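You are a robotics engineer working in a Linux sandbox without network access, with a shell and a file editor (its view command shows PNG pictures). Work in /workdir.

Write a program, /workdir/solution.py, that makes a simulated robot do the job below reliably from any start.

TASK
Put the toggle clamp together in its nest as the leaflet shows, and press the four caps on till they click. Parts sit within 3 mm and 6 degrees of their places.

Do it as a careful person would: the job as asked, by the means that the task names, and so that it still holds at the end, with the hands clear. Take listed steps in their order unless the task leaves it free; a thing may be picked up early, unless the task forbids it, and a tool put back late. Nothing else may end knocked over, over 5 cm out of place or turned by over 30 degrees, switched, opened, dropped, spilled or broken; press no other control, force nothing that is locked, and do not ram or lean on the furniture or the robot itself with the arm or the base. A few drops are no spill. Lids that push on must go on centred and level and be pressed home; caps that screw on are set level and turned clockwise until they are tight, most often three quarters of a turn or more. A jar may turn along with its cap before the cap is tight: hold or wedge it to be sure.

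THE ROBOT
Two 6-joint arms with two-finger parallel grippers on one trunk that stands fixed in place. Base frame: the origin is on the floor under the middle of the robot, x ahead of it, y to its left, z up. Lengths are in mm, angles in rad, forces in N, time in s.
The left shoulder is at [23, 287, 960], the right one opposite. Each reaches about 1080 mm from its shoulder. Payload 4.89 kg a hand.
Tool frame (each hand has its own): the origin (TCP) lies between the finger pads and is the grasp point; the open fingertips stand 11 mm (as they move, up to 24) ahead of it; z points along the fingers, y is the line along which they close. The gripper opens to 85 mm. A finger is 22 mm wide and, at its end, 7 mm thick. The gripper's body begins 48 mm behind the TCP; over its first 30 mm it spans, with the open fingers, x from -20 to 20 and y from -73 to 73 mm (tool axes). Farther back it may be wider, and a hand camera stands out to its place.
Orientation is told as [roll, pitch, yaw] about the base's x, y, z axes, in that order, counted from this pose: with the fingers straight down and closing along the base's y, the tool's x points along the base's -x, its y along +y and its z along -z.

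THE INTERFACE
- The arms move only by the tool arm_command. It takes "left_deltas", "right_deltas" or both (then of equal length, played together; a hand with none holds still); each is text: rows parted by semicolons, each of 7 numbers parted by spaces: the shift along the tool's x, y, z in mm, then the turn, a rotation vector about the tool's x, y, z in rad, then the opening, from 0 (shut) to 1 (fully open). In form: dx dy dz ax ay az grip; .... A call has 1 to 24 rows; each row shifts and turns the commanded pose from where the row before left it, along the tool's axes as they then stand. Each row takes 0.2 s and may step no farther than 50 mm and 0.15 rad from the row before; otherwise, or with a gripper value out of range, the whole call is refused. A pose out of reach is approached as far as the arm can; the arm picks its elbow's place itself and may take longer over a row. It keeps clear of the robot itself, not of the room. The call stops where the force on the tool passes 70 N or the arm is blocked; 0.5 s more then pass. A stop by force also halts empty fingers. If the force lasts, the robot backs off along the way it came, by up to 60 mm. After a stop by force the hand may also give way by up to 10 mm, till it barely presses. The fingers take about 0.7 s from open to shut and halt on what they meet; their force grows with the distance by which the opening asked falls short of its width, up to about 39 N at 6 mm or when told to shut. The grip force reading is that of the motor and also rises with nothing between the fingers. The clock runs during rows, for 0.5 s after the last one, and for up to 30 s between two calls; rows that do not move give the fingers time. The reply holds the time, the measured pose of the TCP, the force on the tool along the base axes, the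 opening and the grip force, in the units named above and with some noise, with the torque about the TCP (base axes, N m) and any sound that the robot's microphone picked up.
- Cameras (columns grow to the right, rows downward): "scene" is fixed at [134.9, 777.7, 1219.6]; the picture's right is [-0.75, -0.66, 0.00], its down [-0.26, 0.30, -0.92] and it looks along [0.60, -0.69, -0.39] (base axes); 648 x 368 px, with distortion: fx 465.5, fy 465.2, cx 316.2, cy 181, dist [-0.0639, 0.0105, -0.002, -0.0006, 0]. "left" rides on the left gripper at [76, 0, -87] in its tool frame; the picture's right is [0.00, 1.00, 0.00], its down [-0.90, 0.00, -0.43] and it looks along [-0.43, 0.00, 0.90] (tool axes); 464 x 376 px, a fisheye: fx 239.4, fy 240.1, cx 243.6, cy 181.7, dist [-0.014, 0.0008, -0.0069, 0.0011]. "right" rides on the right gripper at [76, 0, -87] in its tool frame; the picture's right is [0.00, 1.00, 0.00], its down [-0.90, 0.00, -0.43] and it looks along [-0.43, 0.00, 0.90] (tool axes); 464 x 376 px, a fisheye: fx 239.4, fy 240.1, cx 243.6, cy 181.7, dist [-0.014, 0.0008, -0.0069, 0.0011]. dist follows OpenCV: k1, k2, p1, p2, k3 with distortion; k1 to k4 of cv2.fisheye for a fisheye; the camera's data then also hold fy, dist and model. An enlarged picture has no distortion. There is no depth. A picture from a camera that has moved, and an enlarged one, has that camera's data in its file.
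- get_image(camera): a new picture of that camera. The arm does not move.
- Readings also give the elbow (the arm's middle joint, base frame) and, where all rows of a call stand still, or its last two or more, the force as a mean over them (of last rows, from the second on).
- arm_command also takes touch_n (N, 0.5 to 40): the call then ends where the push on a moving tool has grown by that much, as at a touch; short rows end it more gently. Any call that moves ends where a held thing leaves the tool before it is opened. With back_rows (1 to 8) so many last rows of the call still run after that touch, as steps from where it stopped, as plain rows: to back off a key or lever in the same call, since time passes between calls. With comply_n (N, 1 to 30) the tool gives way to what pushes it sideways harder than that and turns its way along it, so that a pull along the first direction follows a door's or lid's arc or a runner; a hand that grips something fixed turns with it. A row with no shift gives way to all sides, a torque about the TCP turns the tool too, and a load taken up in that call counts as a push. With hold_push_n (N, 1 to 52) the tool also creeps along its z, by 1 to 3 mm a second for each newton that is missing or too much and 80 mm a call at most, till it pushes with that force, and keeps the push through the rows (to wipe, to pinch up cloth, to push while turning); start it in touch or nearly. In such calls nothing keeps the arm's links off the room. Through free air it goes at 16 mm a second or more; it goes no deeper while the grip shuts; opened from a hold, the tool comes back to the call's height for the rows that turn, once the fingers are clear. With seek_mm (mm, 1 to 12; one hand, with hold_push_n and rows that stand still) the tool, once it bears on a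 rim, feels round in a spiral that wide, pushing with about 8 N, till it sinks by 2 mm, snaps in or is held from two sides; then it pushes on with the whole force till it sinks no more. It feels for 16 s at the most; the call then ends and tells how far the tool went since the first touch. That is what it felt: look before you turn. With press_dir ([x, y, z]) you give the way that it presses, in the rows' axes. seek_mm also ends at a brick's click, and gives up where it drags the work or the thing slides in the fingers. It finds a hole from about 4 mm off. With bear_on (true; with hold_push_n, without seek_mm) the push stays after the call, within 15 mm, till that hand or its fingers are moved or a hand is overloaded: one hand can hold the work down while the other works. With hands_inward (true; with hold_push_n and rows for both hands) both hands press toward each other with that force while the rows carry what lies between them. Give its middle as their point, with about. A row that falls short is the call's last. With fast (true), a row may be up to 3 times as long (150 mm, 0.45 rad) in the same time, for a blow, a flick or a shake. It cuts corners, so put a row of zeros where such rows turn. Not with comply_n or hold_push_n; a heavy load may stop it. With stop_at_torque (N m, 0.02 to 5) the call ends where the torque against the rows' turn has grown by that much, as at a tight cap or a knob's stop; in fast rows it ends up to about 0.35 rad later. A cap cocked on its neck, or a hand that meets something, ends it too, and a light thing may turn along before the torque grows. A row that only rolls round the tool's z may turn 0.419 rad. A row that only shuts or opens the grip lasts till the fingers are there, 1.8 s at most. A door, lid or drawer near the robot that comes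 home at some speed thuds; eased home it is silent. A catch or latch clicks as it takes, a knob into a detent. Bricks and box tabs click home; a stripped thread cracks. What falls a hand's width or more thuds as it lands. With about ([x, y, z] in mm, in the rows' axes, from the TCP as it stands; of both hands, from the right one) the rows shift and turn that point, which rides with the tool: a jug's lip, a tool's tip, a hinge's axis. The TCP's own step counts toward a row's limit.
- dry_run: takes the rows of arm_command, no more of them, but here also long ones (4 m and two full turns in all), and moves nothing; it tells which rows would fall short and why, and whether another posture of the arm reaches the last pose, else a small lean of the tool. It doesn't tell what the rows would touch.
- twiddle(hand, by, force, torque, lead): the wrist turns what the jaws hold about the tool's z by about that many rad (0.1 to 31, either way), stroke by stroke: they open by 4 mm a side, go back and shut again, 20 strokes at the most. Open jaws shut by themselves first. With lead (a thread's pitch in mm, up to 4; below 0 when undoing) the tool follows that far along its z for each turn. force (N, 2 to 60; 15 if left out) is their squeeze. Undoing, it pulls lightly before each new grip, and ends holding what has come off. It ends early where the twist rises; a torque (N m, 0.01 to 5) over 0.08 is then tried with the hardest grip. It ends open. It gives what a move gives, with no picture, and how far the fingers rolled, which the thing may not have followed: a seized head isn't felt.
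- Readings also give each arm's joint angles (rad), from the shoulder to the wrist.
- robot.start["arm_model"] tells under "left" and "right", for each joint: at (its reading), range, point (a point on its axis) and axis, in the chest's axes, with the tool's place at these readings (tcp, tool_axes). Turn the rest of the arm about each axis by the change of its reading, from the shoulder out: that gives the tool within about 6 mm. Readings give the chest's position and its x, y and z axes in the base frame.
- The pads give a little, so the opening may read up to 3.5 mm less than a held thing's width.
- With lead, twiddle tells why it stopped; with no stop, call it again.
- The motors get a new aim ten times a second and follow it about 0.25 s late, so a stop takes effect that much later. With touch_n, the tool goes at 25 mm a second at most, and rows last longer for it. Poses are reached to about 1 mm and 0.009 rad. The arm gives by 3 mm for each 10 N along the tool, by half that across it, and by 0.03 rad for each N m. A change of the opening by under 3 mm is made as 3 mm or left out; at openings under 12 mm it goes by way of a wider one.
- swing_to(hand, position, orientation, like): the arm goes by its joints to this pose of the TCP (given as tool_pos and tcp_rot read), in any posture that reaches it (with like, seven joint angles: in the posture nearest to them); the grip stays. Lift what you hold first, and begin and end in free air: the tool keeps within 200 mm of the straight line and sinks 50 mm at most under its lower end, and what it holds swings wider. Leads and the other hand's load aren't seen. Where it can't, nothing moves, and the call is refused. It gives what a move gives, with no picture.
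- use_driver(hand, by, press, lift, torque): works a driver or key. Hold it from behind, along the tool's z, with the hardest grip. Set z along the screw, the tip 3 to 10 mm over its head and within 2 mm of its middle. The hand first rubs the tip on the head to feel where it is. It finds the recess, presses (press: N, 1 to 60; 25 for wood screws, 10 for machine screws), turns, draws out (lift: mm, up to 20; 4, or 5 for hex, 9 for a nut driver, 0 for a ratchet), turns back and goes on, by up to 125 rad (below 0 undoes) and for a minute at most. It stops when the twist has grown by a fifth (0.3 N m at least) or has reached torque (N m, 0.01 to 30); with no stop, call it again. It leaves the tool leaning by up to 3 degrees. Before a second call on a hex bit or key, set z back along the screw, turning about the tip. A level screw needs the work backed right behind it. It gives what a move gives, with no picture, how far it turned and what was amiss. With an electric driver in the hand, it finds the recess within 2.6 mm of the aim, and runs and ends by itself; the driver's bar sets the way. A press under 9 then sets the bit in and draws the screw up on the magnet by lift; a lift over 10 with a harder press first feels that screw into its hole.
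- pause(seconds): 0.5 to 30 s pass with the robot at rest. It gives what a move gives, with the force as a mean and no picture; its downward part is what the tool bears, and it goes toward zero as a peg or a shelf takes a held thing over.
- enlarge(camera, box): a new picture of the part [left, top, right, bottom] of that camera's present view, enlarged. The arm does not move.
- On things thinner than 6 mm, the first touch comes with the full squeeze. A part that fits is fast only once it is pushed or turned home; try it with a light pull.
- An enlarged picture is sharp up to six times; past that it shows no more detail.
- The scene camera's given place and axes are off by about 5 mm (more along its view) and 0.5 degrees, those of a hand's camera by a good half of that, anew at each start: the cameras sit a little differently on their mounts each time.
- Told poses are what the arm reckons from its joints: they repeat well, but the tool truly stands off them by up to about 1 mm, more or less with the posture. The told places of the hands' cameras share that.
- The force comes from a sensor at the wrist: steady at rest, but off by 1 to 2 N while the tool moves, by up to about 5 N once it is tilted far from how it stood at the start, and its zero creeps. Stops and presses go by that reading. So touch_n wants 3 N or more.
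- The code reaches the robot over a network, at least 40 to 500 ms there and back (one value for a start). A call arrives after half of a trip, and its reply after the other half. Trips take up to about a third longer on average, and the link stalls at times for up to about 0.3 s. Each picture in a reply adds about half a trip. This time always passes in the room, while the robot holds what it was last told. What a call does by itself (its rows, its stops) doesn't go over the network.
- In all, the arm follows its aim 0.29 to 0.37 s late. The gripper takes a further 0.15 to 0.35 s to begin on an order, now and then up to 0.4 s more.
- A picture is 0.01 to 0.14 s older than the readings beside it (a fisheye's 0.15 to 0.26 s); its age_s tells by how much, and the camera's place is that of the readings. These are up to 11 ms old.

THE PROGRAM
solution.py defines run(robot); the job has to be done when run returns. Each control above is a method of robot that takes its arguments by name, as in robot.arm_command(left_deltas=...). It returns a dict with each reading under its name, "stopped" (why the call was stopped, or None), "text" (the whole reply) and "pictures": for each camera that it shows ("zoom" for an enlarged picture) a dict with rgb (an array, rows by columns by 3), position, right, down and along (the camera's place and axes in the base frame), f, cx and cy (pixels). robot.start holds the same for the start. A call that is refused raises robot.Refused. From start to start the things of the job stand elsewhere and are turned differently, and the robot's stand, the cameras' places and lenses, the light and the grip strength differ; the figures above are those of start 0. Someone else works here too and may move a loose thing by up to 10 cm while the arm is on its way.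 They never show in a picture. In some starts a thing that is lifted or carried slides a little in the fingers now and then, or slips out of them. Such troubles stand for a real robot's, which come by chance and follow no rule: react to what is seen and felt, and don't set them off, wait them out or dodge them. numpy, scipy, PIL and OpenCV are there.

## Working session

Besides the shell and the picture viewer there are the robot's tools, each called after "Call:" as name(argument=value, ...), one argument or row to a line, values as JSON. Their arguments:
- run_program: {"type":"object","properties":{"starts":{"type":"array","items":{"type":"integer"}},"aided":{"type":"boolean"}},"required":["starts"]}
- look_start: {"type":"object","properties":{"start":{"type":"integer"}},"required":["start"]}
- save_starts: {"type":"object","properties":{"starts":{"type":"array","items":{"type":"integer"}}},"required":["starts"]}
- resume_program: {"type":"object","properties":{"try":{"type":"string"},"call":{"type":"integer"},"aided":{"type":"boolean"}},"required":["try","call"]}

Start 0 reads:
t: 0.0
left_tool_pos: [541.3, 145.5, 1093.3]
left_tcp_rot: [0.0, 0.0, 0.0]
left_wrist_force: [0.0, 0.0, 0.0]
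left_moment: [0.0, 0.0, 0.0]
left_gripper_width: 85.3
left_finger_force: 0.0
left_joint angles: [0.274, 0.113, 0.0, 1.576, 1.691, 1.571, 0.274]
left_elbow: [104.9, 400.1, 1382.1]
right_tool_pos: [513.4, -379.9, 1082.0]
right_tcp_rot: [0.0, -0.002, 0.002]
right_wrist_force: [0.0, 0.0, 0.0]
right_moment: [0.0, 0.0, 0.0]
right_gripper_width: 85.3
right_finger_force: 0.1
right_joint angles: [-0.211, -0.126, 0.0, 1.845, 1.721, 1.569, -0.213]
right_elbow: [9.8, -401.9, 1381.8]
chest position: [0.1, 0.1, 960.0]
chest axes: [[1.0, 0.0, 0.0], [0.0, 1.0, 0.0], [0.0, 0.0, 1.0]]
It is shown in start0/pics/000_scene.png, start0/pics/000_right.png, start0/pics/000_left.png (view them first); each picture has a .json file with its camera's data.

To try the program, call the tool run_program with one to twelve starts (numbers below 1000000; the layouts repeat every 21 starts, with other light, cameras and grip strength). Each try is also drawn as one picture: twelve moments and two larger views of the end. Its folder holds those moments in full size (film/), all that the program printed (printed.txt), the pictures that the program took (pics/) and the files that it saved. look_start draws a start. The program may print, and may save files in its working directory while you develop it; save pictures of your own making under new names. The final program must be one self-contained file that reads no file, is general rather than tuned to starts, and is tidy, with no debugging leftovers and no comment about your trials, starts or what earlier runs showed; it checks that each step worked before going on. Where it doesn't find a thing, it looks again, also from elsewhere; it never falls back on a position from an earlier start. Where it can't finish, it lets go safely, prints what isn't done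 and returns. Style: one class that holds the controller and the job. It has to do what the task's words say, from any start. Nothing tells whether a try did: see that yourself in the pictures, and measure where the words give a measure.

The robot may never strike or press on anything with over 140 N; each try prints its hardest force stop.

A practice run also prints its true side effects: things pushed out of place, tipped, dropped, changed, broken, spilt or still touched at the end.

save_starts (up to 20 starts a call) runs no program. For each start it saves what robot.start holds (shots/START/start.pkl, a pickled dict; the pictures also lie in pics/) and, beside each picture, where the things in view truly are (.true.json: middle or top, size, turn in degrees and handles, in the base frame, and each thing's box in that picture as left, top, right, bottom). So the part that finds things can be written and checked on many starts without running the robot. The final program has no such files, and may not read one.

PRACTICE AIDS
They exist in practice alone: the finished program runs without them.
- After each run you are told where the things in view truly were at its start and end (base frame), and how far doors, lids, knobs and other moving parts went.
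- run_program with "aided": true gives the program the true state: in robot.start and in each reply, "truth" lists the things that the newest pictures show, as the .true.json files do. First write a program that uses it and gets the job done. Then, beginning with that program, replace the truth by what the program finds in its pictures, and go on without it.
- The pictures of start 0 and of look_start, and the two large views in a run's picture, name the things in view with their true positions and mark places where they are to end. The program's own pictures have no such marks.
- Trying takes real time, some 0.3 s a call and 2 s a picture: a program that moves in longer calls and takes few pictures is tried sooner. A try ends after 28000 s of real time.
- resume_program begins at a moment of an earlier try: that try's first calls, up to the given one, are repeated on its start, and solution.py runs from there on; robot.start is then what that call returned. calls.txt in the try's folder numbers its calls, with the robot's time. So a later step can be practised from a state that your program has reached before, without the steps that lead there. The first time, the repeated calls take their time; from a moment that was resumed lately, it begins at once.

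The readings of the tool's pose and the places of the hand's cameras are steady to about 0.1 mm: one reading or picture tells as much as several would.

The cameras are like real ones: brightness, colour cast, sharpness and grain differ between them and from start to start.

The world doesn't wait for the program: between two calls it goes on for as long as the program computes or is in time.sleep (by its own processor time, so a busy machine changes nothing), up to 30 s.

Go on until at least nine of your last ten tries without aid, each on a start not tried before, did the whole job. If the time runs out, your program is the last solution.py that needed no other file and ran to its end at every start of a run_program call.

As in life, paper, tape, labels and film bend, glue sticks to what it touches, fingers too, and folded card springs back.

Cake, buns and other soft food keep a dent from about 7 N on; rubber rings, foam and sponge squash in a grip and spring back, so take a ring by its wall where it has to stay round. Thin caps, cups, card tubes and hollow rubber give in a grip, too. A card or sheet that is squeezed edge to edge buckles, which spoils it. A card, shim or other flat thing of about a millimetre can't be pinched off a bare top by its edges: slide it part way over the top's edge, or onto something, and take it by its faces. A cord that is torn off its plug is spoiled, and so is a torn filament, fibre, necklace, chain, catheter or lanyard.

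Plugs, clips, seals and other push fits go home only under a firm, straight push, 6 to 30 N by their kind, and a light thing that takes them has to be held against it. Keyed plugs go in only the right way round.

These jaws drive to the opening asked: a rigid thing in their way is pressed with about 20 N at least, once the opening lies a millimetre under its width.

```bash
cd /workdir; ls -laR . | head -60; cat start0/pics/*.json; nproc; free -g; python3 -V
```

```text
.:
total 16
drwxr-xr-x  4 agent agent 4096 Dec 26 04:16 .
drwxr-xr-x 22 root  root  4096 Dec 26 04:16 ..
drwxr-xr-x  2 agent agent 4096 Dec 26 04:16 pics
drwxr-xr-x  3 agent agent 4096 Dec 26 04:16 start0

./pics:
total 8
drwxr-xr-x 2 agent agent 4096 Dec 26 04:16 .
drwxr-xr-x 4 agent agent 4096 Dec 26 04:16 ..

./start0:
total 12
drwxr-xr-x 3 agent agent 4096 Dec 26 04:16 .
drwxr-xr-x 4 agent agent 4096 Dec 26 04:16 ..
drwxr-xr-x 2 agent agent 4096 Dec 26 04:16 pics

./start0/pics:
total 816
drwxr-xr-x 2 agent agent   4096 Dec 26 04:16 .
drwxr-xr-x 3 agent agent   4096 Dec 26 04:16 ..
-rw-r--r-- 1 agent agent    270 Jan  1  1970 000_left.json
-rw-r--r-- 1 agent agent 282281 Jan  1  1970 000_left.png
-rw-r--r-- 1 agent agent    269 Jan  1  1970 000_right.json
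-rw-r--r-- 1 agent agent 222529 Jan  1  1970 000_right.png
-rw-r--r-- 1 agent agent    275 Jan  1  1970 000_scene.json
-rw-r--r-- 1 agent agent 304944 Jan  1  1970 000_scene.png
{"position": [464.8, 145.9, 1180.1], "right": [-0.0001, 1.0, 0.0003], "down": [0.9025, -0.0001, 0.4307], "along": [0.4307, 0.0002, -0.9025], "f": 239.4, "cx": 243.6, "cy": 181.7, "fy": 240.1, "dist": [-0.014, 0.0008, -0.0069, 0.0011], "model": "fisheye", "age_s": 0.236}{"position": [436.7, -380.2, 1168.3], "right": [-0.0004, 1.0, 0.0019], "down": [0.9014, -0.0005, 0.4329], "along": [0.4329, 0.0019, -0.9014], "f": 239.4, "cx": 243.6, "cy": 181.7, "fy": 240.1, "dist": [-0.014, 0.0008, -0.0069, 0.0011], "model": "fisheye", "age_s": 0.2}{"position": [134.9, 777.7, 1219.6], "right": [-0.7548, -0.656, 0.0], "down": [-0.2578, 0.2966, -0.9196], "along": [0.6032, -0.6941, -0.3929], "f": 465.5, "cx": 316.2, "cy": 181.0, "fy": 465.2, "dist": [-0.0639, 0.0105, -0.002, -0.0006, 0], "model": "radial", "age_s": 0.105}2
               total        used        free      shared  buff/cache   available
Mem:               3           0           3           0           0           3
Swap:              0           0           0
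Python 3.13.15
```

View /workdir/start0/pics/000_scene.png

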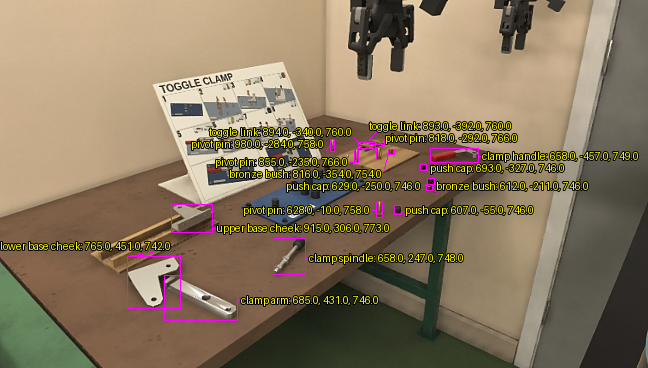

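View /workdir/start0/pics/000_right.png

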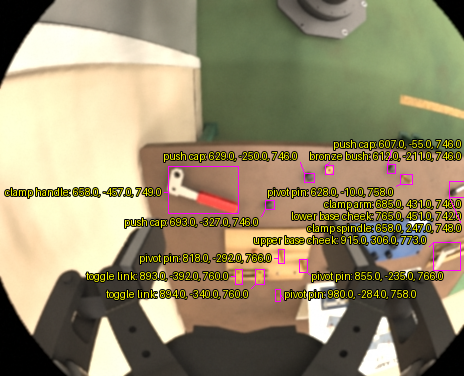

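View /workdir/start0/pics/000_left.png

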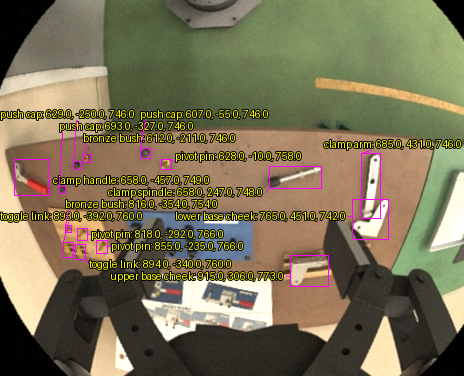

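Call:
save_starts(
  starts=[0,1,2,3,4,5,6,7,8,9,10,11,12,13,14,15,16,17,18,19],
)

```text
shots/0: start.pkl, pics/000_scene.true.json, pics/000_right.true.json, pics/000_left.true.json
shots/1: start.pkl, pics/000_scene.true.json, pics/000_right.true.json, pics/000_left.true.json
shots/2: start.pkl, pics/000_scene.true.json, pics/000_right.true.json, pics/000_left.true.json
shots/3: start.pkl, pics/000_scene.true.json, pics/000_right.true.json, pics/000_left.true.json
shots/4: start.pkl, pics/000_scene.true.json, pics/000_right.true.json, pics/000_left.true.json
shots/5: start.pkl, pics/000_scene.true.json, pics/000_right.true.json, pics/000_left.true.json
shots/6: start.pkl, pics/000_scene.true.json, pics/000_right.true.json, pics/000_left.true.json
shots/7: start.pkl, pics/000_scene.true.json, pics/000_right.true.json, pics/000_left.true.json
shots/8: start.pkl, pics/000_scene.true.json, pics/000_right.true.json, pics/000_left.true.json
shots/9: start.pkl, pics/000_scene.true.json, pics/000_right.true.json, pics/000_left.true.json
shots/10: start.pkl, pics/000_scene.true.json, pics/000_right.true.json, pics/000_left.true.json
shots/11: start.pkl, pics/000_scene.true.json, pics/000_right.true.json, pics/000_left.true.json
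shots/12: start.pkl, pics/000_scene.true.json, pics/000_right.true.json, pics/000_left.true.json
shots/13: start.pkl, pics/000_scene.true.json, pics/000_right.true.json, pics/000_left.true.json
shots/14: start.pkl, pics/000_scene.true.json, pics/000_right.true.json, pics/000_left.true.json
shots/15: start.pkl, pics/000_scene.true.json, pics/000_right.true.json, pics/000_left.true.json
shots/16: start.pkl, pics/000_scene.true.json, pics/000_right.true.json, pics/000_left.true.json
shots/17: start.pkl, pics/000_scene.true.json, pics/000_right.true.json, pics/000_left.true.json
shots/18: start.pkl, pics/000_scene.true.json, pics/000_right.true.json, pics/000_left.true.json
shots/19: start.pkl, pics/000_scene.true.json, pics/000_right.true.json, pics/000_left.true.json
```

Call:
look_start(
  start=1,
)

```text
t: 0.0
left_tool_pos: [576.0, 239.3, 1000.1]
left_tcp_rot: [0.0, 0.0, 0.002]
left_wrist_force: [0.0, 0.0, 0.0]
left_moment: [0.0, 0.0, 0.0]
left_gripper_width: 85.1
left_finger_force: 0.0
left_joint angles: [0.089, 0.15, 0.0, 1.782, 1.93, 1.571, 0.091]
left_elbow: [122.1, 406.9, 1380.1]
right_tool_pos: [588.5, -315.1, 1032.5]
right_tcp_rot: [0.0, -0.002, 0.002]
right_wrist_force: [0.0, 0.0, 0.0]
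right_moment: [0.0, 0.0, 0.0]
right_gripper_width: 85.1
right_finger_force: 0.1
right_joint angles: [-0.056, 0.106, 0.0, 1.745, 1.852, 1.571, -0.058]
right_elbow: [104.9, -416.0, 1383.0]
chest position: [-0.2, -0.1, 959.9]
chest axes: [[1.0, 0.0, 0.0], [0.0, 1.0, 0.0], [0.0, 0.0, 1.0]]
pictures: runs/002_start1/pics/000_scene.png, runs/002_start1/pics/000_right.png, runs/002_start1/pics/000_left.png
```

```bash
cd /workdir; cat shots/0/pics/000_scene.true.json | python3 -m json.tool --compact; echo; cat shots/0/pics/000_left.true.json; echo; python3 -c "
import pickle
d=pickle.load(open('shots/0/start.pkl','rb'))
for k,v in d.items():
    if k=='pictures':
        for c,p in v.items(): print(c,{a:(b if a!='rgb' else b.shape) for a,b in p.items()})
    else: print(k,repr(v))
"; pip list 2>/dev/null; which gcc g++ cc
```

```text
{"time_s":0.0,"things":[{"name":"pivot pin","centre":[855.0,-235.0,766.0],"size":[13.0,13.0,37.0],"yaw":-61.0,"tilt":0,"foot_top_z":[748.0,785.0],"box":[354,149,358,162]},{"name":"pivot pin","centre":[980.0,-284.0,758.0],"size":[13.0,13.0,37.0],"yaw":-113.0,"tilt":0,"foot_top_z":[740.0,777.0],"box":[330,139,334,151]},{"name":"pivot pin","centre":[818.0,-292.0,766.0],"size":[13.0,13.0,37.0],"yaw":-51.0,"tilt":0,"foot_top_z":[748.0,785.0],"box":[376,147,381,159]},{"name":"pivot pin","centre":[628.0,-10.0,758.0],"size":[13.0,13.0,37.0],"yaw":136.0,"tilt":0,"foot_top_z":[740.0,777.0],"box":[376,201,382,217]},{"name":"lower base cheek","centre":[765.0,451.0,742.0],"size":[84.0,98.0,19.0],"yaw":77.0,"tilt":9,"foot_top_z":[725.0,759.0],"box":[127,256,180,308]},{"name":"toggle link","centre":[894.0,-340.0,760.0],"size":[19.0,54.0,4.0],"yaw":-91.0,"tilt":0,"foot_top_z":[758.0,762.0],"box":[358,142,375,148]},{"name":"bronze bush","centre":[612.0,-211.0,746.0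],"size":[14.0,14.0,12.0],"yaw":164.0,"tilt":0,"foot_top_z":[740.0,752.0],"box":[426,184,432,190]},{"name":"upper base cheek","centre":[915.0,306.0,773.0],"size":[84.0,98.0,19.0],"yaw":-86.0,"tilt":0,"foot_top_z":[764.0,783.0],"box":[171,204,212,232]},{"name":"toggle link","centre":[893.0,-392.0,760.0],"size":[19.0,54.0,4.0],"yaw":-91.0,"tilt":0,"foot_top_z":[758.0,762.0],"box":[369,139,384,144]},{"name":"bronze bush","centre":[816.0,-354.0,754.0],"size":[14.0,14.0,12.0],"yaw":-177.0,"tilt":0,"foot_top_z":[748.0,760.0],"box":[388,149,394,154]},{"name":"clamp arm","centre":[685.0,431.0,746.0],"size":[155.0,23.0,12.0],"yaw":7.0,"tilt":0,"foot_top_z":[740.0,752.0],"box":[164,275,237,320]},{"name":"clamp handle","centre":[658.0,-457.0,749.0],"size":[147.0,57.0,18.0],"yaw":-110.0,"tilt":0,"foot_top_z":[740.0,758.0],"box":[430,148,478,162]},{"name":"clamp spindle","centre":[658.0,247.0,748.0],"size":[20.0,109.0,20.0],"yaw":17.0,"tilt":2,"foot_top_z":[736.0,761.0],"box":[273,238,305,274]},{"name":"push cap","centre":[693.0,-327.0,746.0],"size":[16.0,16.0,13.0],"yaw":83.0,"tilt":0,"foot_top_z":[740.0,753.0],"box":[420,164,426,170]},{"name":"push cap","centre":[607.0,-55.0,746.0],"size":[16.0,16.0,13.0],"yaw":178.0,"tilt":0,"foot_top_z":[740.0,753.0],"box":[394,205,401,214]},{"name":"push cap","centre":[629.0,-250.0,746.0],"size":[16.0,16.0,13.0],"yaw":-113.0,"tilt":0,"foot_top_z":[740.0,753.0],"box":[427,178,434,184]}]}

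{"time_s": 0.0, "things": [{"name": "pivot pin", "centre": [855.0, -235.0, 766.0], "size": [13.0, 13.0, 37.0], "yaw": -61.0, "tilt": 0, "foot_top_z": [748.0, 785.0], "box": [96, 240, 107, 253]}, {"name": "pivot pin", "centre": [980.0, -284.0, 758.0], "size": [13.0, 13.0, 37.0], "yaw": -113.0, "tilt": 0, "foot_top_z": [740.0, 777.0]}, {"name": "pivot pin", "centre": [818.0, -292.0, 766.0], "size": [13.0, 13.0, 37.0], "yaw": -51.0, "tilt": 0, "foot_top_z": [748.0, 785.0], "box": [77, 228, 87, 240]}, {"name": "pivot pin", "centre": [628.0, -10.0, 758.0], "size": [13.0, 13.0, 37.0], "yaw": 136.0, "tilt": 0, "foot_top_z": [740.0, 777.0], "box": [161, 159, 171, 169]}, {"name": "lower base cheek", "centre": [765.0, 451.0, 742.0], "size": [84.0, 98.0, 19.0], "yaw": 77.0, "tilt": 9, "foot_top_z": [725.0, 759.0], "box": [352, 199, 388, 239]}, {"name": "toggle link", "centre": [894.0, -340.0, 760.0], "size": [19.0, 54.0, 4.0], "yaw": -91.0, "tilt": 0, "foot_top_z": [758.0, 762.0], "box": [75, 244, 85, 259]}, {"name": "bronze bush", "centre": [612.0, -211.0, 746.0], "size": [14.0, 14.0, 12.0], "yaw": 164.0, "tilt": 0, "foot_top_z": [740.0, 752.0], "box": [83, 154, 90, 162]}, {"name": "upper base cheek", "centre": [915.0, 306.0, 773.0], "size": [84.0, 98.0, 19.0], "yaw": -86.0, "tilt": 0, "foot_top_z": [764.0, 783.0], "box": [290, 255, 328, 286]}, {"name": "toggle link", "centre": [893.0, -392.0, 760.0], "size": [19.0, 54.0, 4.0], "yaw": -91.0, "tilt": 0, "foot_top_z": [758.0, 762.0], "box": [63, 242, 73, 257]}, {"name": "bronze bush", "centre": [816.0, -354.0, 754.0], "size": [14.0, 14.0, 12.0], "yaw": -177.0, "tilt": 0, "foot_top_z": [748.0, 760.0], "box": [65, 225, 71, 232]}, {"name": "clamp arm", "centre": [685.0, 431.0, 746.0], "size": [155.0, 23.0, 12.0], "yaw": 7.0, "tilt": 0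, "foot_top_z": [740.0, 752.0], "box": [361, 153, 380, 218]}, {"name": "clamp handle", "centre": [658.0, -457.0, 749.0], "size": [147.0, 57.0, 18.0], "yaw": -110.0, "tilt": 0, "foot_top_z": [740.0, 758.0], "box": [14, 159, 49, 195]}, {"name": "clamp spindle", "centre": [658.0, 247.0, 748.0], "size": [20.0, 109.0, 20.0], "yaw": 17.0, "tilt": 2, "foot_top_z": [736.0, 761.0], "box": [269, 166, 321, 188]}, {"name": "push cap", "centre": [693.0, -327.0, 746.0], "size": [16.0, 16.0, 13.0], "yaw": 83.0, "tilt": 0, "foot_top_z": [740.0, 753.0], "box": [59, 186, 65, 193]}, {"name": "push cap", "centre": [607.0, -55.0, 746.0], "size": [16.0, 16.0, 13.0], "yaw": 178.0, "tilt": 0, "foot_top_z": [740.0, 753.0], "box": [140, 148, 150, 158]}, {"name": "push cap", "centre": [629.0, -250.0, 746.0], "size": [16.0, 16.0, 13.0], "yaw": -113.0, "tilt": 0, "foot_top_z": [740.0, 753.0], "box": [73, 161, 80, 169]}]}
stopped None
text 't: 0.0\nleft_tool_pos: [541.3, 145.5, 1093.3]\nleft_tcp_rot: [0.0, 0.0, 0.0]\nleft_wrist_force: [0.0, 0.0, 0.0]\nleft_moment: [0.0, 0.0, 0.0]\nleft_gripper_width: 85.3\nleft_finger_force: 0.0\nleft_joint angles: [0.274, 0.113, 0.0, 1.576, 1.691, 1.571, 0.274]\nleft_elbow: [104.9, 400.1, 1382.1]\nright_tool_pos: [513.4, -379.9, 1082.0]\nright_tcp_rot: [0.0, -0.002, 0.002]\nright_wrist_force: [0.0, 0.0, 0.0]\nright_moment: [0.0, 0.0, 0.0]\nright_gripper_width: 85.3\nright_finger_force: 0.1\nright_joint angles: [-0.211, -0.126, 0.0, 1.845, 1.721, 1.569, -0.213]\nright_elbow: [9.8, -401.9, 1381.8]\nchest position: [0.1, 0.1, 960.0]\nchest axes: [[1.0, 0.0, 0.0], [0.0, 1.0, 0.0], [0.0, 0.0, 1.0]]'
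t 0.0
left_tool_pos [541.3, 145.5, 1093.3]
left_tcp_rot [0.0, 0.0, 0.0]
left_wrist_force [0.0, 0.0, 0.0]
left_moment [0.0, 0.0, 0.0]
left_gripper_width 85.3
left_finger_force 0.0
left_joint angles [0.274, 0.113, 0.0, 1.576, 1.691, 1.571, 0.274]
left_elbow [104.9, 400.1, 1382.1]
right_tool_pos [513.4, -379.9, 1082.0]
right_tcp_rot [0.0, -0.002, 0.002]
right_wrist_force [0.0, 0.0, 0.0]
right_moment [0.0, 0.0, 0.0]
right_gripper_width 85.3
right_finger_force 0.1
right_joint angles [-0.211, -0.126, 0.0, 1.845, 1.721, 1.569, -0.213]
right_elbow [9.8, -401.9, 1381.8]
chest position [0.1, 0.1, 960.0]
chest axes [[1.0, 0.0, 0.0], [0.0, 1.0, 0.0], [0.0, 0.0, 1.0]]
scene {'position': array([ 134.9,  777.7, 1219.6]), 'right': array([-0.7548, -0.656 ,  0.    ]), 'down': array([-0.2578,  0.2966, -0.9196]), 'along': array([ 0.6032, -0.6941, -0.3929]), 'f': 465.5, 'cx': 316.2, 'cy': 181.0, 'fy': 465.2, 'dist': array([-0.0639,  0.0105, -0.002 , -0.0006,  0.    ]), 'model': 'radial', 'age_s': 0.105, 'rgb': (368, 648, 3)}
right {'position': array([ 436.7, -380.2, 1168.3]), 'right': array([-4.0e-04,  1.0e+00,  1.9e-03]), 'down': array([ 9.014e-01, -5.000e-04,  4.329e-01]), 'along': array([ 0.4329,  0.0019, -0.9014]), 'f': 239.4, 'cx': 243.6, 'cy': 181.7, 'fy': 240.1, 'dist': array([-0.014 ,  0.0008, -0.0069,  0.0011]), 'model': 'fisheye', 'age_s': 0.2, 'rgb': (376, 464, 3)}
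left {'position': array([ 464.8,  145.9, 1180.1]), 'right': array([-1.e-04,  1.e+00,  3.e-04]), 'down': array([ 9.025e-01, -1.000e-04,  4.307e-01]), 'along': array([ 4.307e-01,  2.000e-04, -9.025e-01]), 'f': 239.4, 'cx': 243.6, 'cy': 181.7, 'fy': 240.1, 'dist': array([-0.014 ,  0.0008, -0.0069,  0.0011]), 'model': 'fisheye', 'age_s': 0.236, 'rgb': (376, 464, 3)}
arm_model {'left': {'at': [0.27367, 0.11414, 0.0, 1.57656, 1.69035, 1.57045, 0.27402], 'range': [[-2.96706, 2.96706], [-1.65806, 1.95477], [0.0, 0.0], [0.03491, 2.86234], [-1.15192, 4.76475], [-2.96706, 2.96706], [-3.05433, 3.05433]], 'point': [[60.0, 420.0, 0.0], [22.7, 287.1, 0.0], [22.7, 287.1, 0.0], [104.7, 400.2, 422.2], [479.4, 295.0, 375.4], [445.1, 172.7, 375.4], [541.3, 145.7, 275.3]], 'axis': [[0.0, 0.0, -1.0], [0.2703, 0.9628, 0.0], [0.0, 0.0, 0.0], [0.2703, 0.9628, 0.0], [-0.2703, -0.9628, 0.0], [0.9628, -0.2703, -0.0003], [0.0004, 0.0002, 1.0]], 'slides': [False, False, False, False, False, False, False], 'tcp': [541.3, 145.6, 133.3], 'tool_axes': [[-1.0, -0.0003, 0.0004], [-0.0003, 1.0, -0.0002], [-0.0004, -0.0002, -1.0]]}, 'right': {'at': [-0.21153, -0.12531, 0.0, 1.84394, 1.72072, 1.56957, -0.21258], 'range': [[-2.96706, 2.96706], [-1.65806, 1.95477], [0.0, 0.0], [0.03491, 2.86234], [-1.15192, 4.76475], [-2.96706, 2.96706], [-3.05433, 3.05433]], 'point': [[60.0, -420.0, 0.0], [89.0, -285.1, 0.0], [89.0, -285.1, 0.0], [9.6, -402.0, 421.7], [388.6, -483.4, 363.9], [415.3, -359.3, 363.9], [513.3, -380.2, 264.1]], 'axis': [[0.0, 0.0, 1.0], [0.21, 0.9777, 0.0], [0.0, 0.0, 0.0], [0.21, 0.9777, 0.0], [-0.21, -0.9777, 0.0], [-0.9777, 0.21, -0.002], [0.0022, 0.0009, -1.0]], 'slides': [False, False, False, False, False, False, False], 'tcp': [513.6, -380.0, 122.0], 'tool_axes': [[-1.0, -0.001, -0.0022], [-0.001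, 1.0, 0.0009], [0.0022, 0.0009, -1.0]]}}which: no gcc in (/usr/local/sbin:/usr/local/bin:/usr/sbin:/usr/bin:/sbin:/bin)
which: no g++ in (/usr/local/sbin:/usr/local/bin:/usr/sbin:/usr/bin:/sbin:/bin)
which: no cc in (/usr/local/sbin:/usr/local/bin:/usr/sbin:/usr/bin:/sbin:/bin)
```

View /workdir/runs/002_start1/pics/000_scene.png

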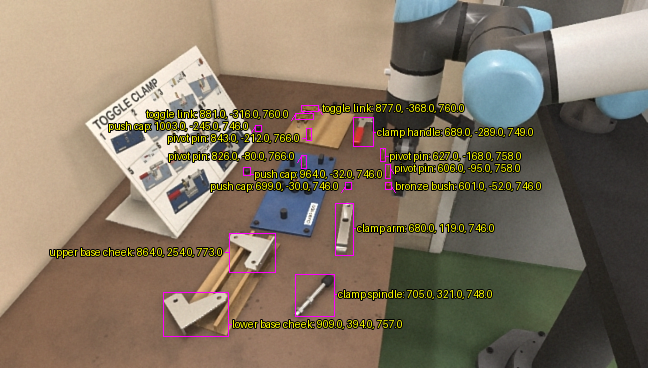

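```bash
mkdir -p /workdir/dev; cd /workdir; cat > dev/base.py <<'EOF'
import numpy as np, cv2, pickle, time
from scipy.spatial.transform import Rotation as Rot
from PIL import Image
R0 = np.diag([-1., 1., -1.])
def Rz(a): return Rot.from_rotvec([0,0,a]).as_matrix()
def Ry(a): return Rot.from_rotvec([0,a,0]).as_matrix()
def Rx(a): return Rot.from_rotvec([a,0,0]).as_matrix()
def rpy(r): return Rot.from_euler('xyz', r).as_matrix() @ R0
class B:
    def __init__(s, robot):
        s.r = robot; s.last = robot.start
        s.p = {h: np.array(robot.start[h+'_tool_pos']) for h in ('left','right')}
        s.R = {h: rpy(robot.start[h+'_tcp_rot']) for h in ('left','right')}
        s.g = {h: min(1,robot.start[h+'_gripper_width']/85) for h in ('left','right')}
        s.n = 0
    def sync(s, h):
        s.p[h] = np.array(s.last[h+'_tool_pos']); s.R[h] = rpy(s.last[h+'_tcp_rot'])
    def go(s, h, p=None, R=None, g=None, step=45, **kw):
        p = s.p[h] if p is None else np.array(p, float); R = s.R[h] if R is None else R
        g = s.g[h] if g is None else g
        p0, Ra = s.p[h], s.R[h]
        rv = Rot.from_matrix(Ra.T @ R).as_rotvec()
        n = int(max(1, np.ceil(np.linalg.norm(p-p0)/step), np.ceil(np.linalg.norm(rv)/0.14)))
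        rows = []
        for i in range(n):
            Ri = Ra @ Rot.from_rotvec(rv*i/n).as_matrix()
            d = Ri.T @ (p-p0)/n
            rows.append(' '.join('%.4f' % v for v in d) + ' ' + ' '.join('%.6f' % v for v in rv/n) + ' %.4f' % g)
        for i in range(0, n, 24):
            s.last = s.r.arm_command(**{h+'_deltas': ';'.join(rows[i:i+24])}, **kw)
            if s.last['stopped']: break
        s.p[h], s.R[h], s.g[h] = p, R, g
        if s.last['stopped']:
            print('STOP', s.last['stopped']); s.sync(h)
        return s.last
    def save(s, rep, name):
        with open(name+'.pkl', 'wb') as f: pickle.dump(rep, f)
    def pic(s, cam, name):
        rep = s.r.get_image(camera=cam); s.save(rep, name); return rep
    def zoom(s, cam, box, name):
        rep = s.r.enlarge(camera=cam, box=box); s.save(rep, name); return rep
EOF
cat > dev/ex1.py <<'EOF'
def run(robot):
    b = B(robot)
    r = b.zoom('scene', [140,50,330,210], 'z0'); print(r['text']); print({k:v for k,v in r['pictures']['zoom'].items() if k!='rgb'}, r['pictures']['zoom']['rgb'].shape)
    r = b.go('left', [800,50,1000], Ry(-0.5)@R0); print(r['text']); print(r.keys(), r['pictures'].keys() if 'pictures' in r else None)
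    r = b.pic('left','l1'); print(r['text']); print(r.get('truth'))
    r = b.zoom('left', [130,80,350,260], 'z1'); print(r['text']);print({k:v for k,v in r['pictures']['zoom'].items() if k!='rgb'}, r['pictures']['zoom']['rgb'].shape)
    r = b.go('left', [740,50,900], R0); print(r['text'])
    r = b.pic('left','l2'); print(r['text'])
    r = b.zoom('left', [130,80,350,260], 'z2')
EOF
cat dev/base.py dev/ex1.py > solution.py
```

```text
(no output)
```

Call:
run_program(
  starts=[0],
  aided=true,
)

```text
start 0: the program ran to its end; ended at 4 s after 7 calls; force stops 0; side effects: none; picture: runs/003_start0/film.png
truly, at the start (base frame, mm): pivot pin middle [855.0, -235.0, 766.0], turned -61.0 degrees; pivot pin middle [980.0, -284.0, 758.0], turned -113.0 degrees; pivot pin middle [818.0, -292.0, 766.0], turned -51.0 degrees; pivot pin middle [628.0, -10.0, 758.0], turned 136.0 degrees; lower base cheek middle [765.0, 451.0, 742.0], turned 77.0 degrees; toggle link middle [894.0, -340.0, 760.0], turned -91.0 degrees; bronze bush middle [612.0, -211.0, 746.0], turned 164.0 degrees; upper base cheek middle [915.0, 306.0, 773.0], turned -86.0 degrees; toggle link middle [893.0, -392.0, 760.0], turned -91.0 degrees; bronze bush middle [816.0, -354.0, 754.0], turned -177.0 degrees; clamp arm middle [685.0, 431.0, 746.0], turned 7.0 degrees; clamp handle middle [658.0, -457.0, 749.0], turned -110.0 degrees; clamp spindle middle [658.0, 247.0, 748.0], turned 17.0 degrees; push cap middle [693.0, -327.0, 746.0], turned 83.0 degrees; push cap middle [607.0, -55.0, 746.0], turned 178.0 degrees; push cap middle [629.0, -250.0, 746.0], turned -113.0 degrees
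truly, at the end (base frame, mm): pivot pin middle [855.0, -235.0, 766.0], turned -61.0 degrees; pivot pin middle [980.0, -284.0, 758.0], turned -113.0 degrees; pivot pin middle [818.0, -292.0, 766.0], turned -51.0 degrees; pivot pin middle [628.0, -10.0, 758.0], turned 136.0 degrees; lower base cheek middle [765.0, 451.0, 742.0], turned 77.0 degrees; toggle link middle [894.0, -340.0, 760.0], turned -91.0 degrees; bronze bush middle [612.0, -211.0, 746.0], turned 164.0 degrees; upper base cheek middle [915.0, 306.0, 773.0], turned -86.0 degrees; toggle link middle [893.0, -392.0, 760.0], turned -91.0 degrees; bronze bush middle [816.0, -354.0, 754.0], turned -177.0 degrees; clamp arm middle [685.0, 431.0, 746.0], turned 7.0 degrees; clamp handle middle [658.0, -457.0, 749.0], turned -110.0 degrees; clamp spindle middle [658.0, 247.0, 748.0], turned 17.0 degrees; push cap middle [693.0, -327.0, 746.0], turned 83.0 degrees; push cap middle [607.0, -55.0, 746.0], turned 178.0 degrees; push cap middle [629.0, -250.0, 746.0], turned -113.0 degrees
[758.0, 762.0]}, {'name': 'bronze bush', 'centre': [612.0, -211.0, 746.0], 'size': [14.0, 14.0, 12.0], 'yaw': 164.0, 'tilt': 0, 'foot_top_z': [740.0, 752.0]}, {'name': 'upper base cheek', 'centre': [915.0, 306.0, 773.0], 'size': [84.0, 98.0, 19.0], 'yaw': -86.0, 'tilt': 0, 'foot_top_z': [764.0, 783.0]}, {'name': 'toggle link', 'centre': [893.0, -392.0, 760.0], 'size': [19.0, 54.0, 4.0], 'yaw': -91.0, 'tilt': 0, 'foot_top_z': [758.0, 762.0]}, {'name': 'bronze bush', 'centre': [816.0, -354.0, 754.0], 'size': [14.0, 14.0, 12.0], 'yaw': -177.0, 'tilt': 0, 'foot_top_z': [748.0, 760.0]}, {'name': 'clamp arm', 'centre': [685.0, 431.0, 746.0], 'size': [155.0, 23.0, 12.0], 'yaw': 7.0, 'tilt': 0, 'foot_top_z': [740.0, 752.0]}, {'name': 'clamp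 handle', 'centre': [658.0, -457.0, 749.0], 'size': [147.0, 57.0, 18.0], 'yaw': -110.0, 'tilt': 0, 'foot_top_z': [740.0, 758.0]}, {'name': 'clamp spindle', 'centre': [658.0, 247.0, 748.0], 'size': [20.0, 109.0, 20.0], 'yaw': 17.0, 'tilt': 2, 'foot_top_z': [736.0, 761.0]}, {'name': 'push cap', 'centre': [693.0, -327.0, 746.0], 'size': [16.0, 16.0, 13.0], 'yaw': 83.0, 'tilt': 0, 'foot_top_z': [740.0, 753.0]}, {'name': 'push cap', 'centre': [607.0, -55.0, 746.0], 'size': [16.0, 16.0, 13.0], 'yaw': 178.0, 'tilt': 0, 'foot_top_z': [740.0, 753.0]}, {'name': 'push cap', 'centre': [629.0, -250.0, 746.0], 'size': [16.0, 16.0, 13.0], 'yaw': -113.0, 'tilt': 0, 'foot_top_z': [740.0, 753.0]}]
1.81 times; it has an f, cx and cy of its own
{'position': array([ 692. ,   49.7, 1039.5]), 'right': array([-0.0031,  1.    ,  0.0041]), 'down': array([ 0.5901, -0.0014,  0.8073]), 'along': array([ 0.8073,  0.005 , -0.5901]), 'f': 433.9, 'cx': 240.8, 'cy': 259.1, 'age_s': 0.238} (464, 464, 3)
t: 4.0
left_tool_pos: [740.4, 50.2, 900.5]
left_tcp_rot: [0.002, -0.002, 0.004]
left_wrist_force: [0.0, -0.6, 1.0]
left_moment: [0.09, -0.04, 0.01]
left_gripper_width: 85.3
left_finger_force: 0.0
left_joint angles: [0.325, 0.756, 0.0, 1.145, 1.901, 1.573, 0.328]
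left_elbow: [334.1, 320.0, 1269.0]
right_tool_pos: [513.4, -379.9, 1081.9]
right_tcp_rot: [0.0, -0.002, 0.002]
right_wrist_force: [0.7, 0.3, -0.2]
right_moment: [-0.02, 0.09, 0.03]
right_gripper_width: 85.3
right_finger_force: 0.0
right_joint angles: [-0.211, -0.126, 0.0, 1.845, 1.721, 1.569, -0.213]
right_elbow: [9.9, -402.0, 1382.0]
left joints allow a turn about the tool's z of: [3.316, -2.618]
chest position: [0.2, 0.1, 960.0]
chest axes: [[1.0, 0.0, -0.0001], [0.0, 1.0, 0.0], [0.0001, 0.0, 1.0]]
taken
```

```bash
cd /workdir; ls -R runs/003_start0; cut -c1-400 runs/003_start0/printed.txt | head -120; cat runs/003_start0/calls.txt
```

```text
runs/003_start0:
calls.txt
film
film.png
l1.pkl
l2.pkl
pics
printed.txt
solution.py
z0.pkl
z1.pkl
z2.pkl

runs/003_start0/film:
00_0s.png
01_0s.png
02_0s.png
03_0s.png
04_0s.png
05_0s.png
06_4s.png
07_4s.png
08_4s.png
09_4s.png
10_4s.png
11_4s.png

runs/003_start0/pics:
000_left.json
000_left.png
000_right.json
000_right.png
000_scene.json
000_scene.png
001_zoom.json
001_zoom.png
003_left.json
003_left.png
004_zoom.json
004_zoom.png
006_left.json
006_left.png
007_zoom.json
007_zoom.png
2.30 times; it has an f, cx and cy of its own
{'position': array([ 134.9,  777.7, 1219.6]), 'right': array([-0.7548, -0.656 ,  0.    ]), 'down': array([-0.2578,  0.2966, -0.9196]), 'along': array([ 0.6032, -0.6941, -0.3929]), 'f': 1069.4, 'cx': 512.8, 'cy': 304.3, 'age_s': 0.108} (372, 648, 3)
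t: 2.2
left_tool_pos: [799.4, 50.0, 1000.6]
left_tcp_rot: [0.003, -0.494, 0.002]
left_wrist_force: [0.1, -0.1, -0.2]
left_moment: [-0.03, -0.04, 0.0]
left_gripper_width: 85.3
left_finger_force: 0.0
left_joint angles: [0.351, 0.644, 0.0, 1.267, 2.377, 1.738, 0.314]
left_elbow: [298.0, 326.0, 1299.9]
right_tool_pos: [513.3, -380.0, 1082.0]
right_tcp_rot: [0.0, -0.002, 0.002]
right_wrist_force: [0.6, -0.3, 0.3]
right_moment: [0.07, 0.11, 0.01]
right_gripper_width: 85.3
right_finger_force: 0.1
right_joint angles: [-0.211, -0.126, 0.0, 1.845, 1.721, 1.569, -0.213]
right_elbow: [9.0, -401.9, 1382.2]
left joints allow a turn about the tool's z of: [3.316, -2.618]
chest position: [0.1, 0.1, 960.0]
chest axes: [[1.0, -0.0001, 0.0], [0.0001, 1.0, 0.0], [0.0, 0.0, 1.0]]
dict_keys(['stopped', 'text', 't', 'left_tool_pos', 'left_tcp_rot', 'left_wrist_force', 'left_moment', 'left_gripper_width', 'left_finger_force', 'left_joint angles', 'left_elbow', 'right_tool_pos', 'right_tcp_rot', 'right_wrist_force', 'right_moment', 'right_gripper_width', 'right_finger_force', 'right_joint angles', 'right_elbow', "left joints allow a turn about the tool's z of", 'chest position
taken
[{'name': 'pivot pin', 'centre': [855.0, -235.0, 766.0], 'size': [13.0, 13.0, 37.0], 'yaw': -61.0, 'tilt': 0, 'foot_top_z': [748.0, 785.0]}, {'name': 'pivot pin', 'centre': [980.0, -284.0, 758.0], 'size': [13.0, 13.0, 37.0], 'yaw': -113.0, 'tilt': 0, 'foot_top_z': [740.0, 777.0]}, {'name': 'pivot pin', 'centre': [818.0, -292.0, 766.0], 'size': [13.0, 13.0, 37.0], 'yaw': -51.0, 'tilt': 0, 'foot_top
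1.81 times; it has an f, cx and cy of its own
{'position': array([ 692. ,   49.7, 1039.5]), 'right': array([-0.0031,  1.    ,  0.0041]), 'down': array([ 0.5901, -0.0014,  0.8073]), 'along': array([ 0.8073,  0.005 , -0.5901]), 'f': 433.9, 'cx': 240.8, 'cy': 259.1, 'age_s': 0.238} (464, 464, 3)
t: 4.0
left_tool_pos: [740.4, 50.2, 900.5]
left_tcp_rot: [0.002, -0.002, 0.004]
left_wrist_force: [0.0, -0.6, 1.0]
left_moment: [0.09, -0.04, 0.01]
left_gripper_width: 85.3
left_finger_force: 0.0
left_joint angles: [0.325, 0.756, 0.0, 1.145, 1.901, 1.573, 0.328]
left_elbow: [334.1, 320.0, 1269.0]
right_tool_pos: [513.4, -379.9, 1081.9]
right_tcp_rot: [0.0, -0.002, 0.002]
right_wrist_force: [0.7, 0.3, -0.2]
right_moment: [-0.02, 0.09, 0.03]
right_gripper_width: 85.3
right_finger_force: 0.0
right_joint angles: [-0.211, -0.126, 0.0, 1.845, 1.721, 1.569, -0.213]
right_elbow: [9.9, -402.0, 1382.0]
left joints allow a turn about the tool's z of: [3.316, -2.618]
chest position: [0.2, 0.1, 960.0]
chest axes: [[1.0, 0.0, -0.0001], [0.0, 1.0, 0.0], [0.0001, 0.0, 1.0]]
taken
1 0.1 s enlarge
2 2.2 s arm_command
3 2.3 s get_image
4 2.4 s enlarge
5 4.0 s arm_command
6 4.0 s get_image
7 4.1 s enlarge
```

View /workdir/runs/003_start0/film.png

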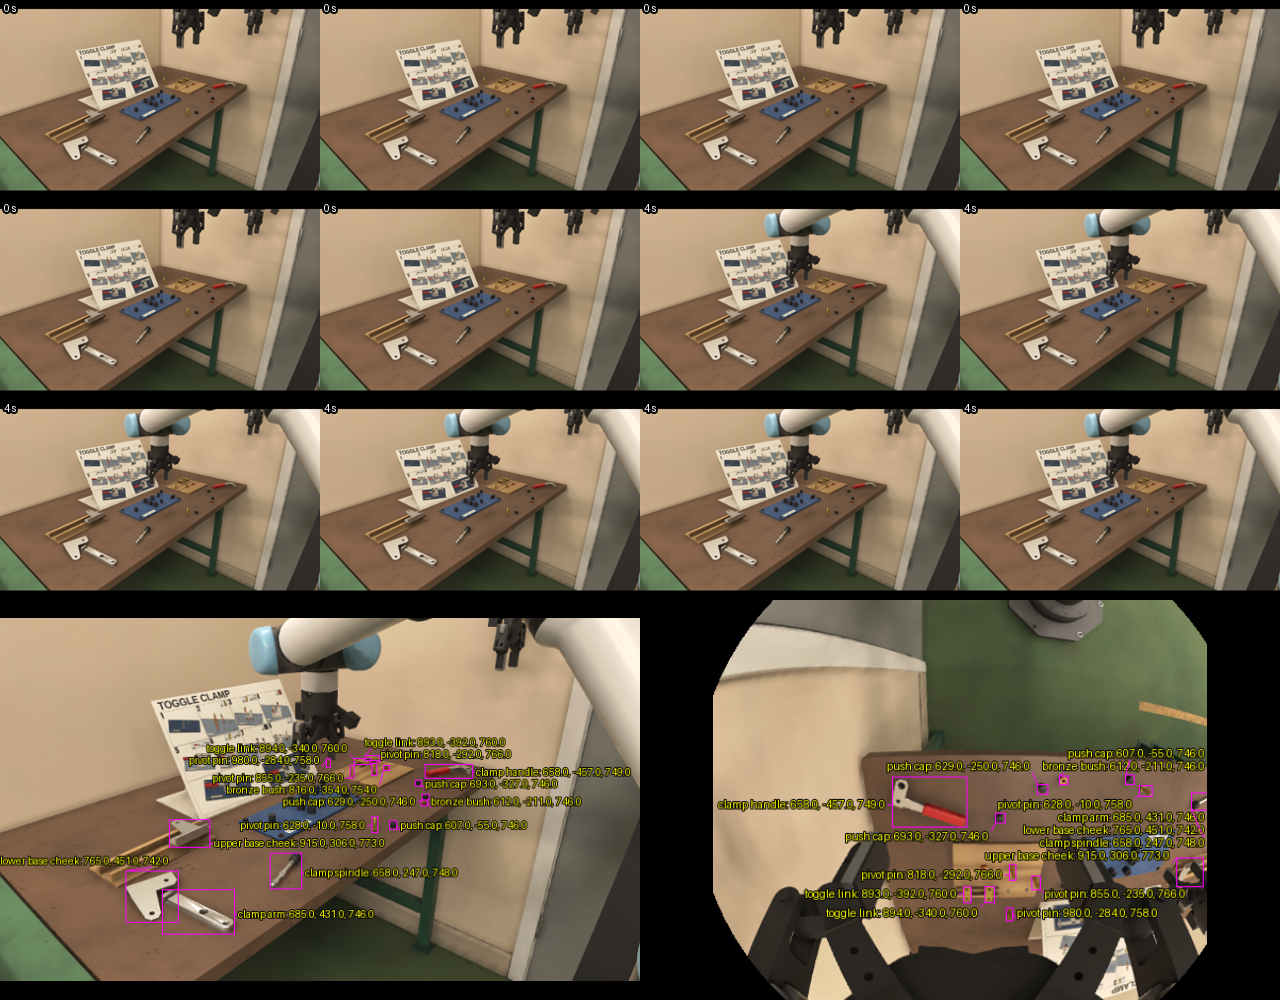

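View /workdir/runs/003_start0/pics/001_zoom.png

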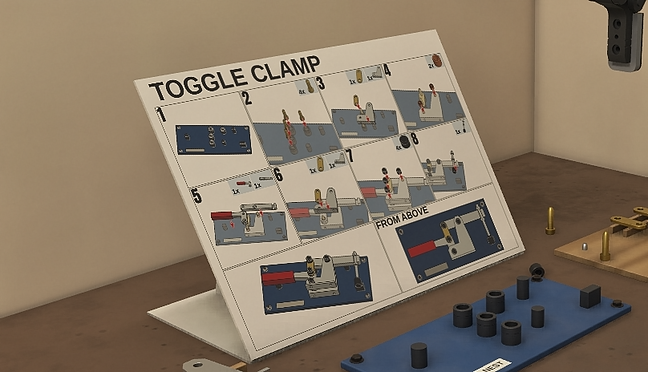

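View /workdir/runs/003_start0/pics/003_left.png

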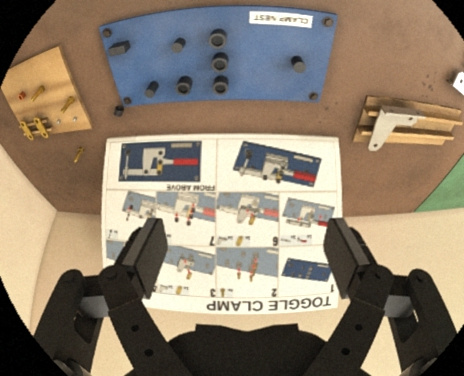

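View /workdir/runs/003_start0/pics/007_zoom.png

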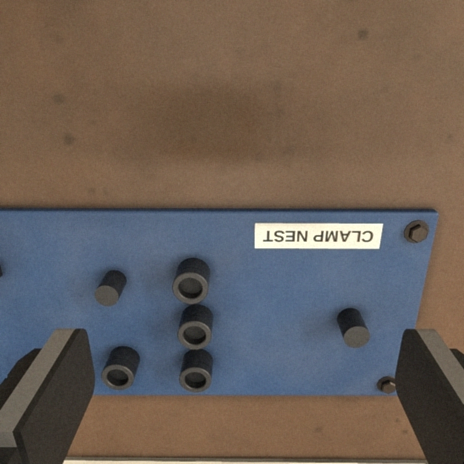

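```bash
cd /workdir; cat >> dev/base.py <<'EOF'
def project(c, P):
    P = np.atleast_2d(np.array(P, float)) - c['position']
    x, y, z = P @ c['right'], P @ c['down'], P @ c['along']
    if c.get('model') == 'fisheye':
        r = np.hypot(x, y); th = np.arctan2(r, z); k = c['dist']
        td = th*(1+k[0]*th**2+k[1]*th**4+k[2]*th**6+k[3]*th**8); s = td/np.maximum(r,1e-9)
        u, v = x*s, y*s
    else:
        u, v = x/z, y/z
        if 'dist' in c:
            k1,k2,p1,p2,k3 = c['dist']; r2 = u*u+v*v; s = 1+k1*r2+k2*r2**2+k3*r2**3
            u, v = u*s+2*p1*u*v+p2*(r2+2*u*u), v*s+p1*(r2+2*v*v)+2*p2*u*v
    return np.stack([c['cx']+c['f']*u, c['cy']+c.get('fy',c['f'])*v], -1)
EOF
cat > dev/ex1.py <<'EOF'
def run(robot):
    b = B(robot)
    r = b.go('left', [830,50,1060], Ry(-0.65)@R0)
    r = b.pic('left','l1')
    r = b.go('left', [800,50,1060], Ry(-0.75)@R0)
    r = b.pic('left','l2')
    r = b.go('left', [820,50,1080], Ry(-0.85)@R0)
    r = b.pic('left','l3')
    r = b.go('left', [800,50,1000], Ry(-0.5)@R0)
    for i,(x,y) in enumerate([(305,268),(246,268),(187,268),(135,262),(305,218),(246,218),(187,218),(135,215)]):
        b.zoom('left',[x-36,y-36,x+36,y+36],'p%d'%i)
    b.zoom('left',[220,110,330,220],'q0')
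    b.zoom('left',[108,110,218,220],'q1')
    b.zoom('left',[235,125,285,195],'q2')
    b.zoom('left',[125,125,185,195],'q3')
EOF
cat dev/base.py dev/ex1.py > solution.py
```

```text
(no output)
```

Call:
run_program(
  starts=[0],
)

```text
start 0: the program ran to its end; ended at 7 s after 19 calls; force stops 0; side effects: none; picture: runs/004_start0/film.png
truly, at the start (base frame, mm): pivot pin middle [855.0, -235.0, 766.0], turned -61.0 degrees; pivot pin middle [980.0, -284.0, 758.0], turned -113.0 degrees; pivot pin middle [818.0, -292.0, 766.0], turned -51.0 degrees; pivot pin middle [628.0, -10.0, 758.0], turned 136.0 degrees; lower base cheek middle [765.0, 451.0, 742.0], turned 77.0 degrees; toggle link middle [894.0, -340.0, 760.0], turned -91.0 degrees; bronze bush middle [612.0, -211.0, 746.0], turned 164.0 degrees; upper base cheek middle [915.0, 306.0, 773.0], turned -86.0 degrees; toggle link middle [893.0, -392.0, 760.0], turned -91.0 degrees; bronze bush middle [816.0, -354.0, 754.0], turned -177.0 degrees; clamp arm middle [685.0, 431.0, 746.0], turned 7.0 degrees; clamp handle middle [658.0, -457.0, 749.0], turned -110.0 degrees; clamp spindle middle [658.0, 247.0, 748.0], turned 17.0 degrees; push cap middle [693.0, -327.0, 746.0], turned 83.0 degrees; push cap middle [607.0, -55.0, 746.0], turned 178.0 degrees; push cap middle [629.0, -250.0, 746.0], turned -113.0 degrees
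truly, at the end (base frame, mm): pivot pin middle [855.0, -235.0, 766.0], turned -61.0 degrees; pivot pin middle [980.0, -284.0, 758.0], turned -113.0 degrees; pivot pin middle [818.0, -292.0, 766.0], turned -51.0 degrees; pivot pin middle [628.0, -10.0, 758.0], turned 136.0 degrees; lower base cheek middle [765.0, 451.0, 742.0], turned 77.0 degrees; toggle link middle [894.0, -340.0, 760.0], turned -91.0 degrees; bronze bush middle [612.0, -211.0, 746.0], turned 164.0 degrees; upper base cheek middle [915.0, 306.0, 773.0], turned -86.0 degrees; toggle link middle [893.0, -392.0, 760.0], turned -91.0 degrees; bronze bush middle [816.0, -354.0, 754.0], turned -177.0 degrees; clamp arm middle [685.0, 431.0, 746.0], turned 7.0 degrees; clamp handle middle [658.0, -457.0, 749.0], turned -110.0 degrees; clamp spindle middle [658.0, 247.0, 748.0], turned 17.0 degrees; push cap middle [693.0, -327.0, 746.0], turned 83.0 degrees; push cap middle [607.0, -55.0, 746.0], turned 178.0 degrees; push cap middle [629.0, -250.0, 746.0], turned -113.0 degrees
```

```bash
cd /workdir; ls runs/004_start0/pics; cat > dev/mont.py <<'EOF'
import sys, numpy as np
from PIL import Image
def mont(files, out, cols=3, rot=0, scale=1):
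    ims=[Image.open(f).convert('RGB') for f in files]
    if rot: ims=[i.rotate(rot) for i in ims]
    if scale!=1: ims=[i.resize((int(i.width*scale),int(i.height*scale)),Image.LANCZOS) for i in ims]
    w=max(i.width for i in ims);h=max(i.height for i in ims)
    rows=(len(ims)+cols-1)//cols
    M=Image.new('RGB',(w*cols,h*rows))
    for k,i in enumerate(ims): M.paste(i,((k%cols)*w,(k//cols)*h))
    M.save(out)
if __name__=='__main__':
    out,cols,rot,scale=sys.argv[1],int(sys.argv[2]),int(sys.argv[3]),float(sys.argv[4])
    mont(sys.argv[5:],out,cols,rot,scale)
EOF
P=runs/004_start0/pics; python3 dev/mont.py /tmp/a.png 2 180 1.5 $P/00[89]_zoom.png $P/01[01]_zoom.png;  python3 dev/mont.py /tmp/b.png 2 180 1.5 $P/01[2345]_zoom.png; python3 dev/mont.py /tmp/c.png 2 180 1.5 $P/01[6789]_zoom.png; python3 dev/mont.py /tmp/d.png 3 180 1 $P/00[246]_left.png
```

```text
000_left.json
000_left.png
000_right.json
000_right.png
000_scene.json
000_scene.png
002_left.json
002_left.png
004_left.json
004_left.png
006_left.json
006_left.png
009_zoom.json
009_zoom.png
010_zoom.json
010_zoom.png
011_zoom.json
011_zoom.png
012_zoom.json
012_zoom.png
013_zoom.json
013_zoom.png
014_zoom.json
014_zoom.png
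015_zoom.json
015_zoom.png
016_zoom.json
016_zoom.png
017_zoom.json
017_zoom.png
018_zoom.json
018_zoom.png
019_zoom.json
019_zoom.png
020_zoom.json
020_zoom.png
```

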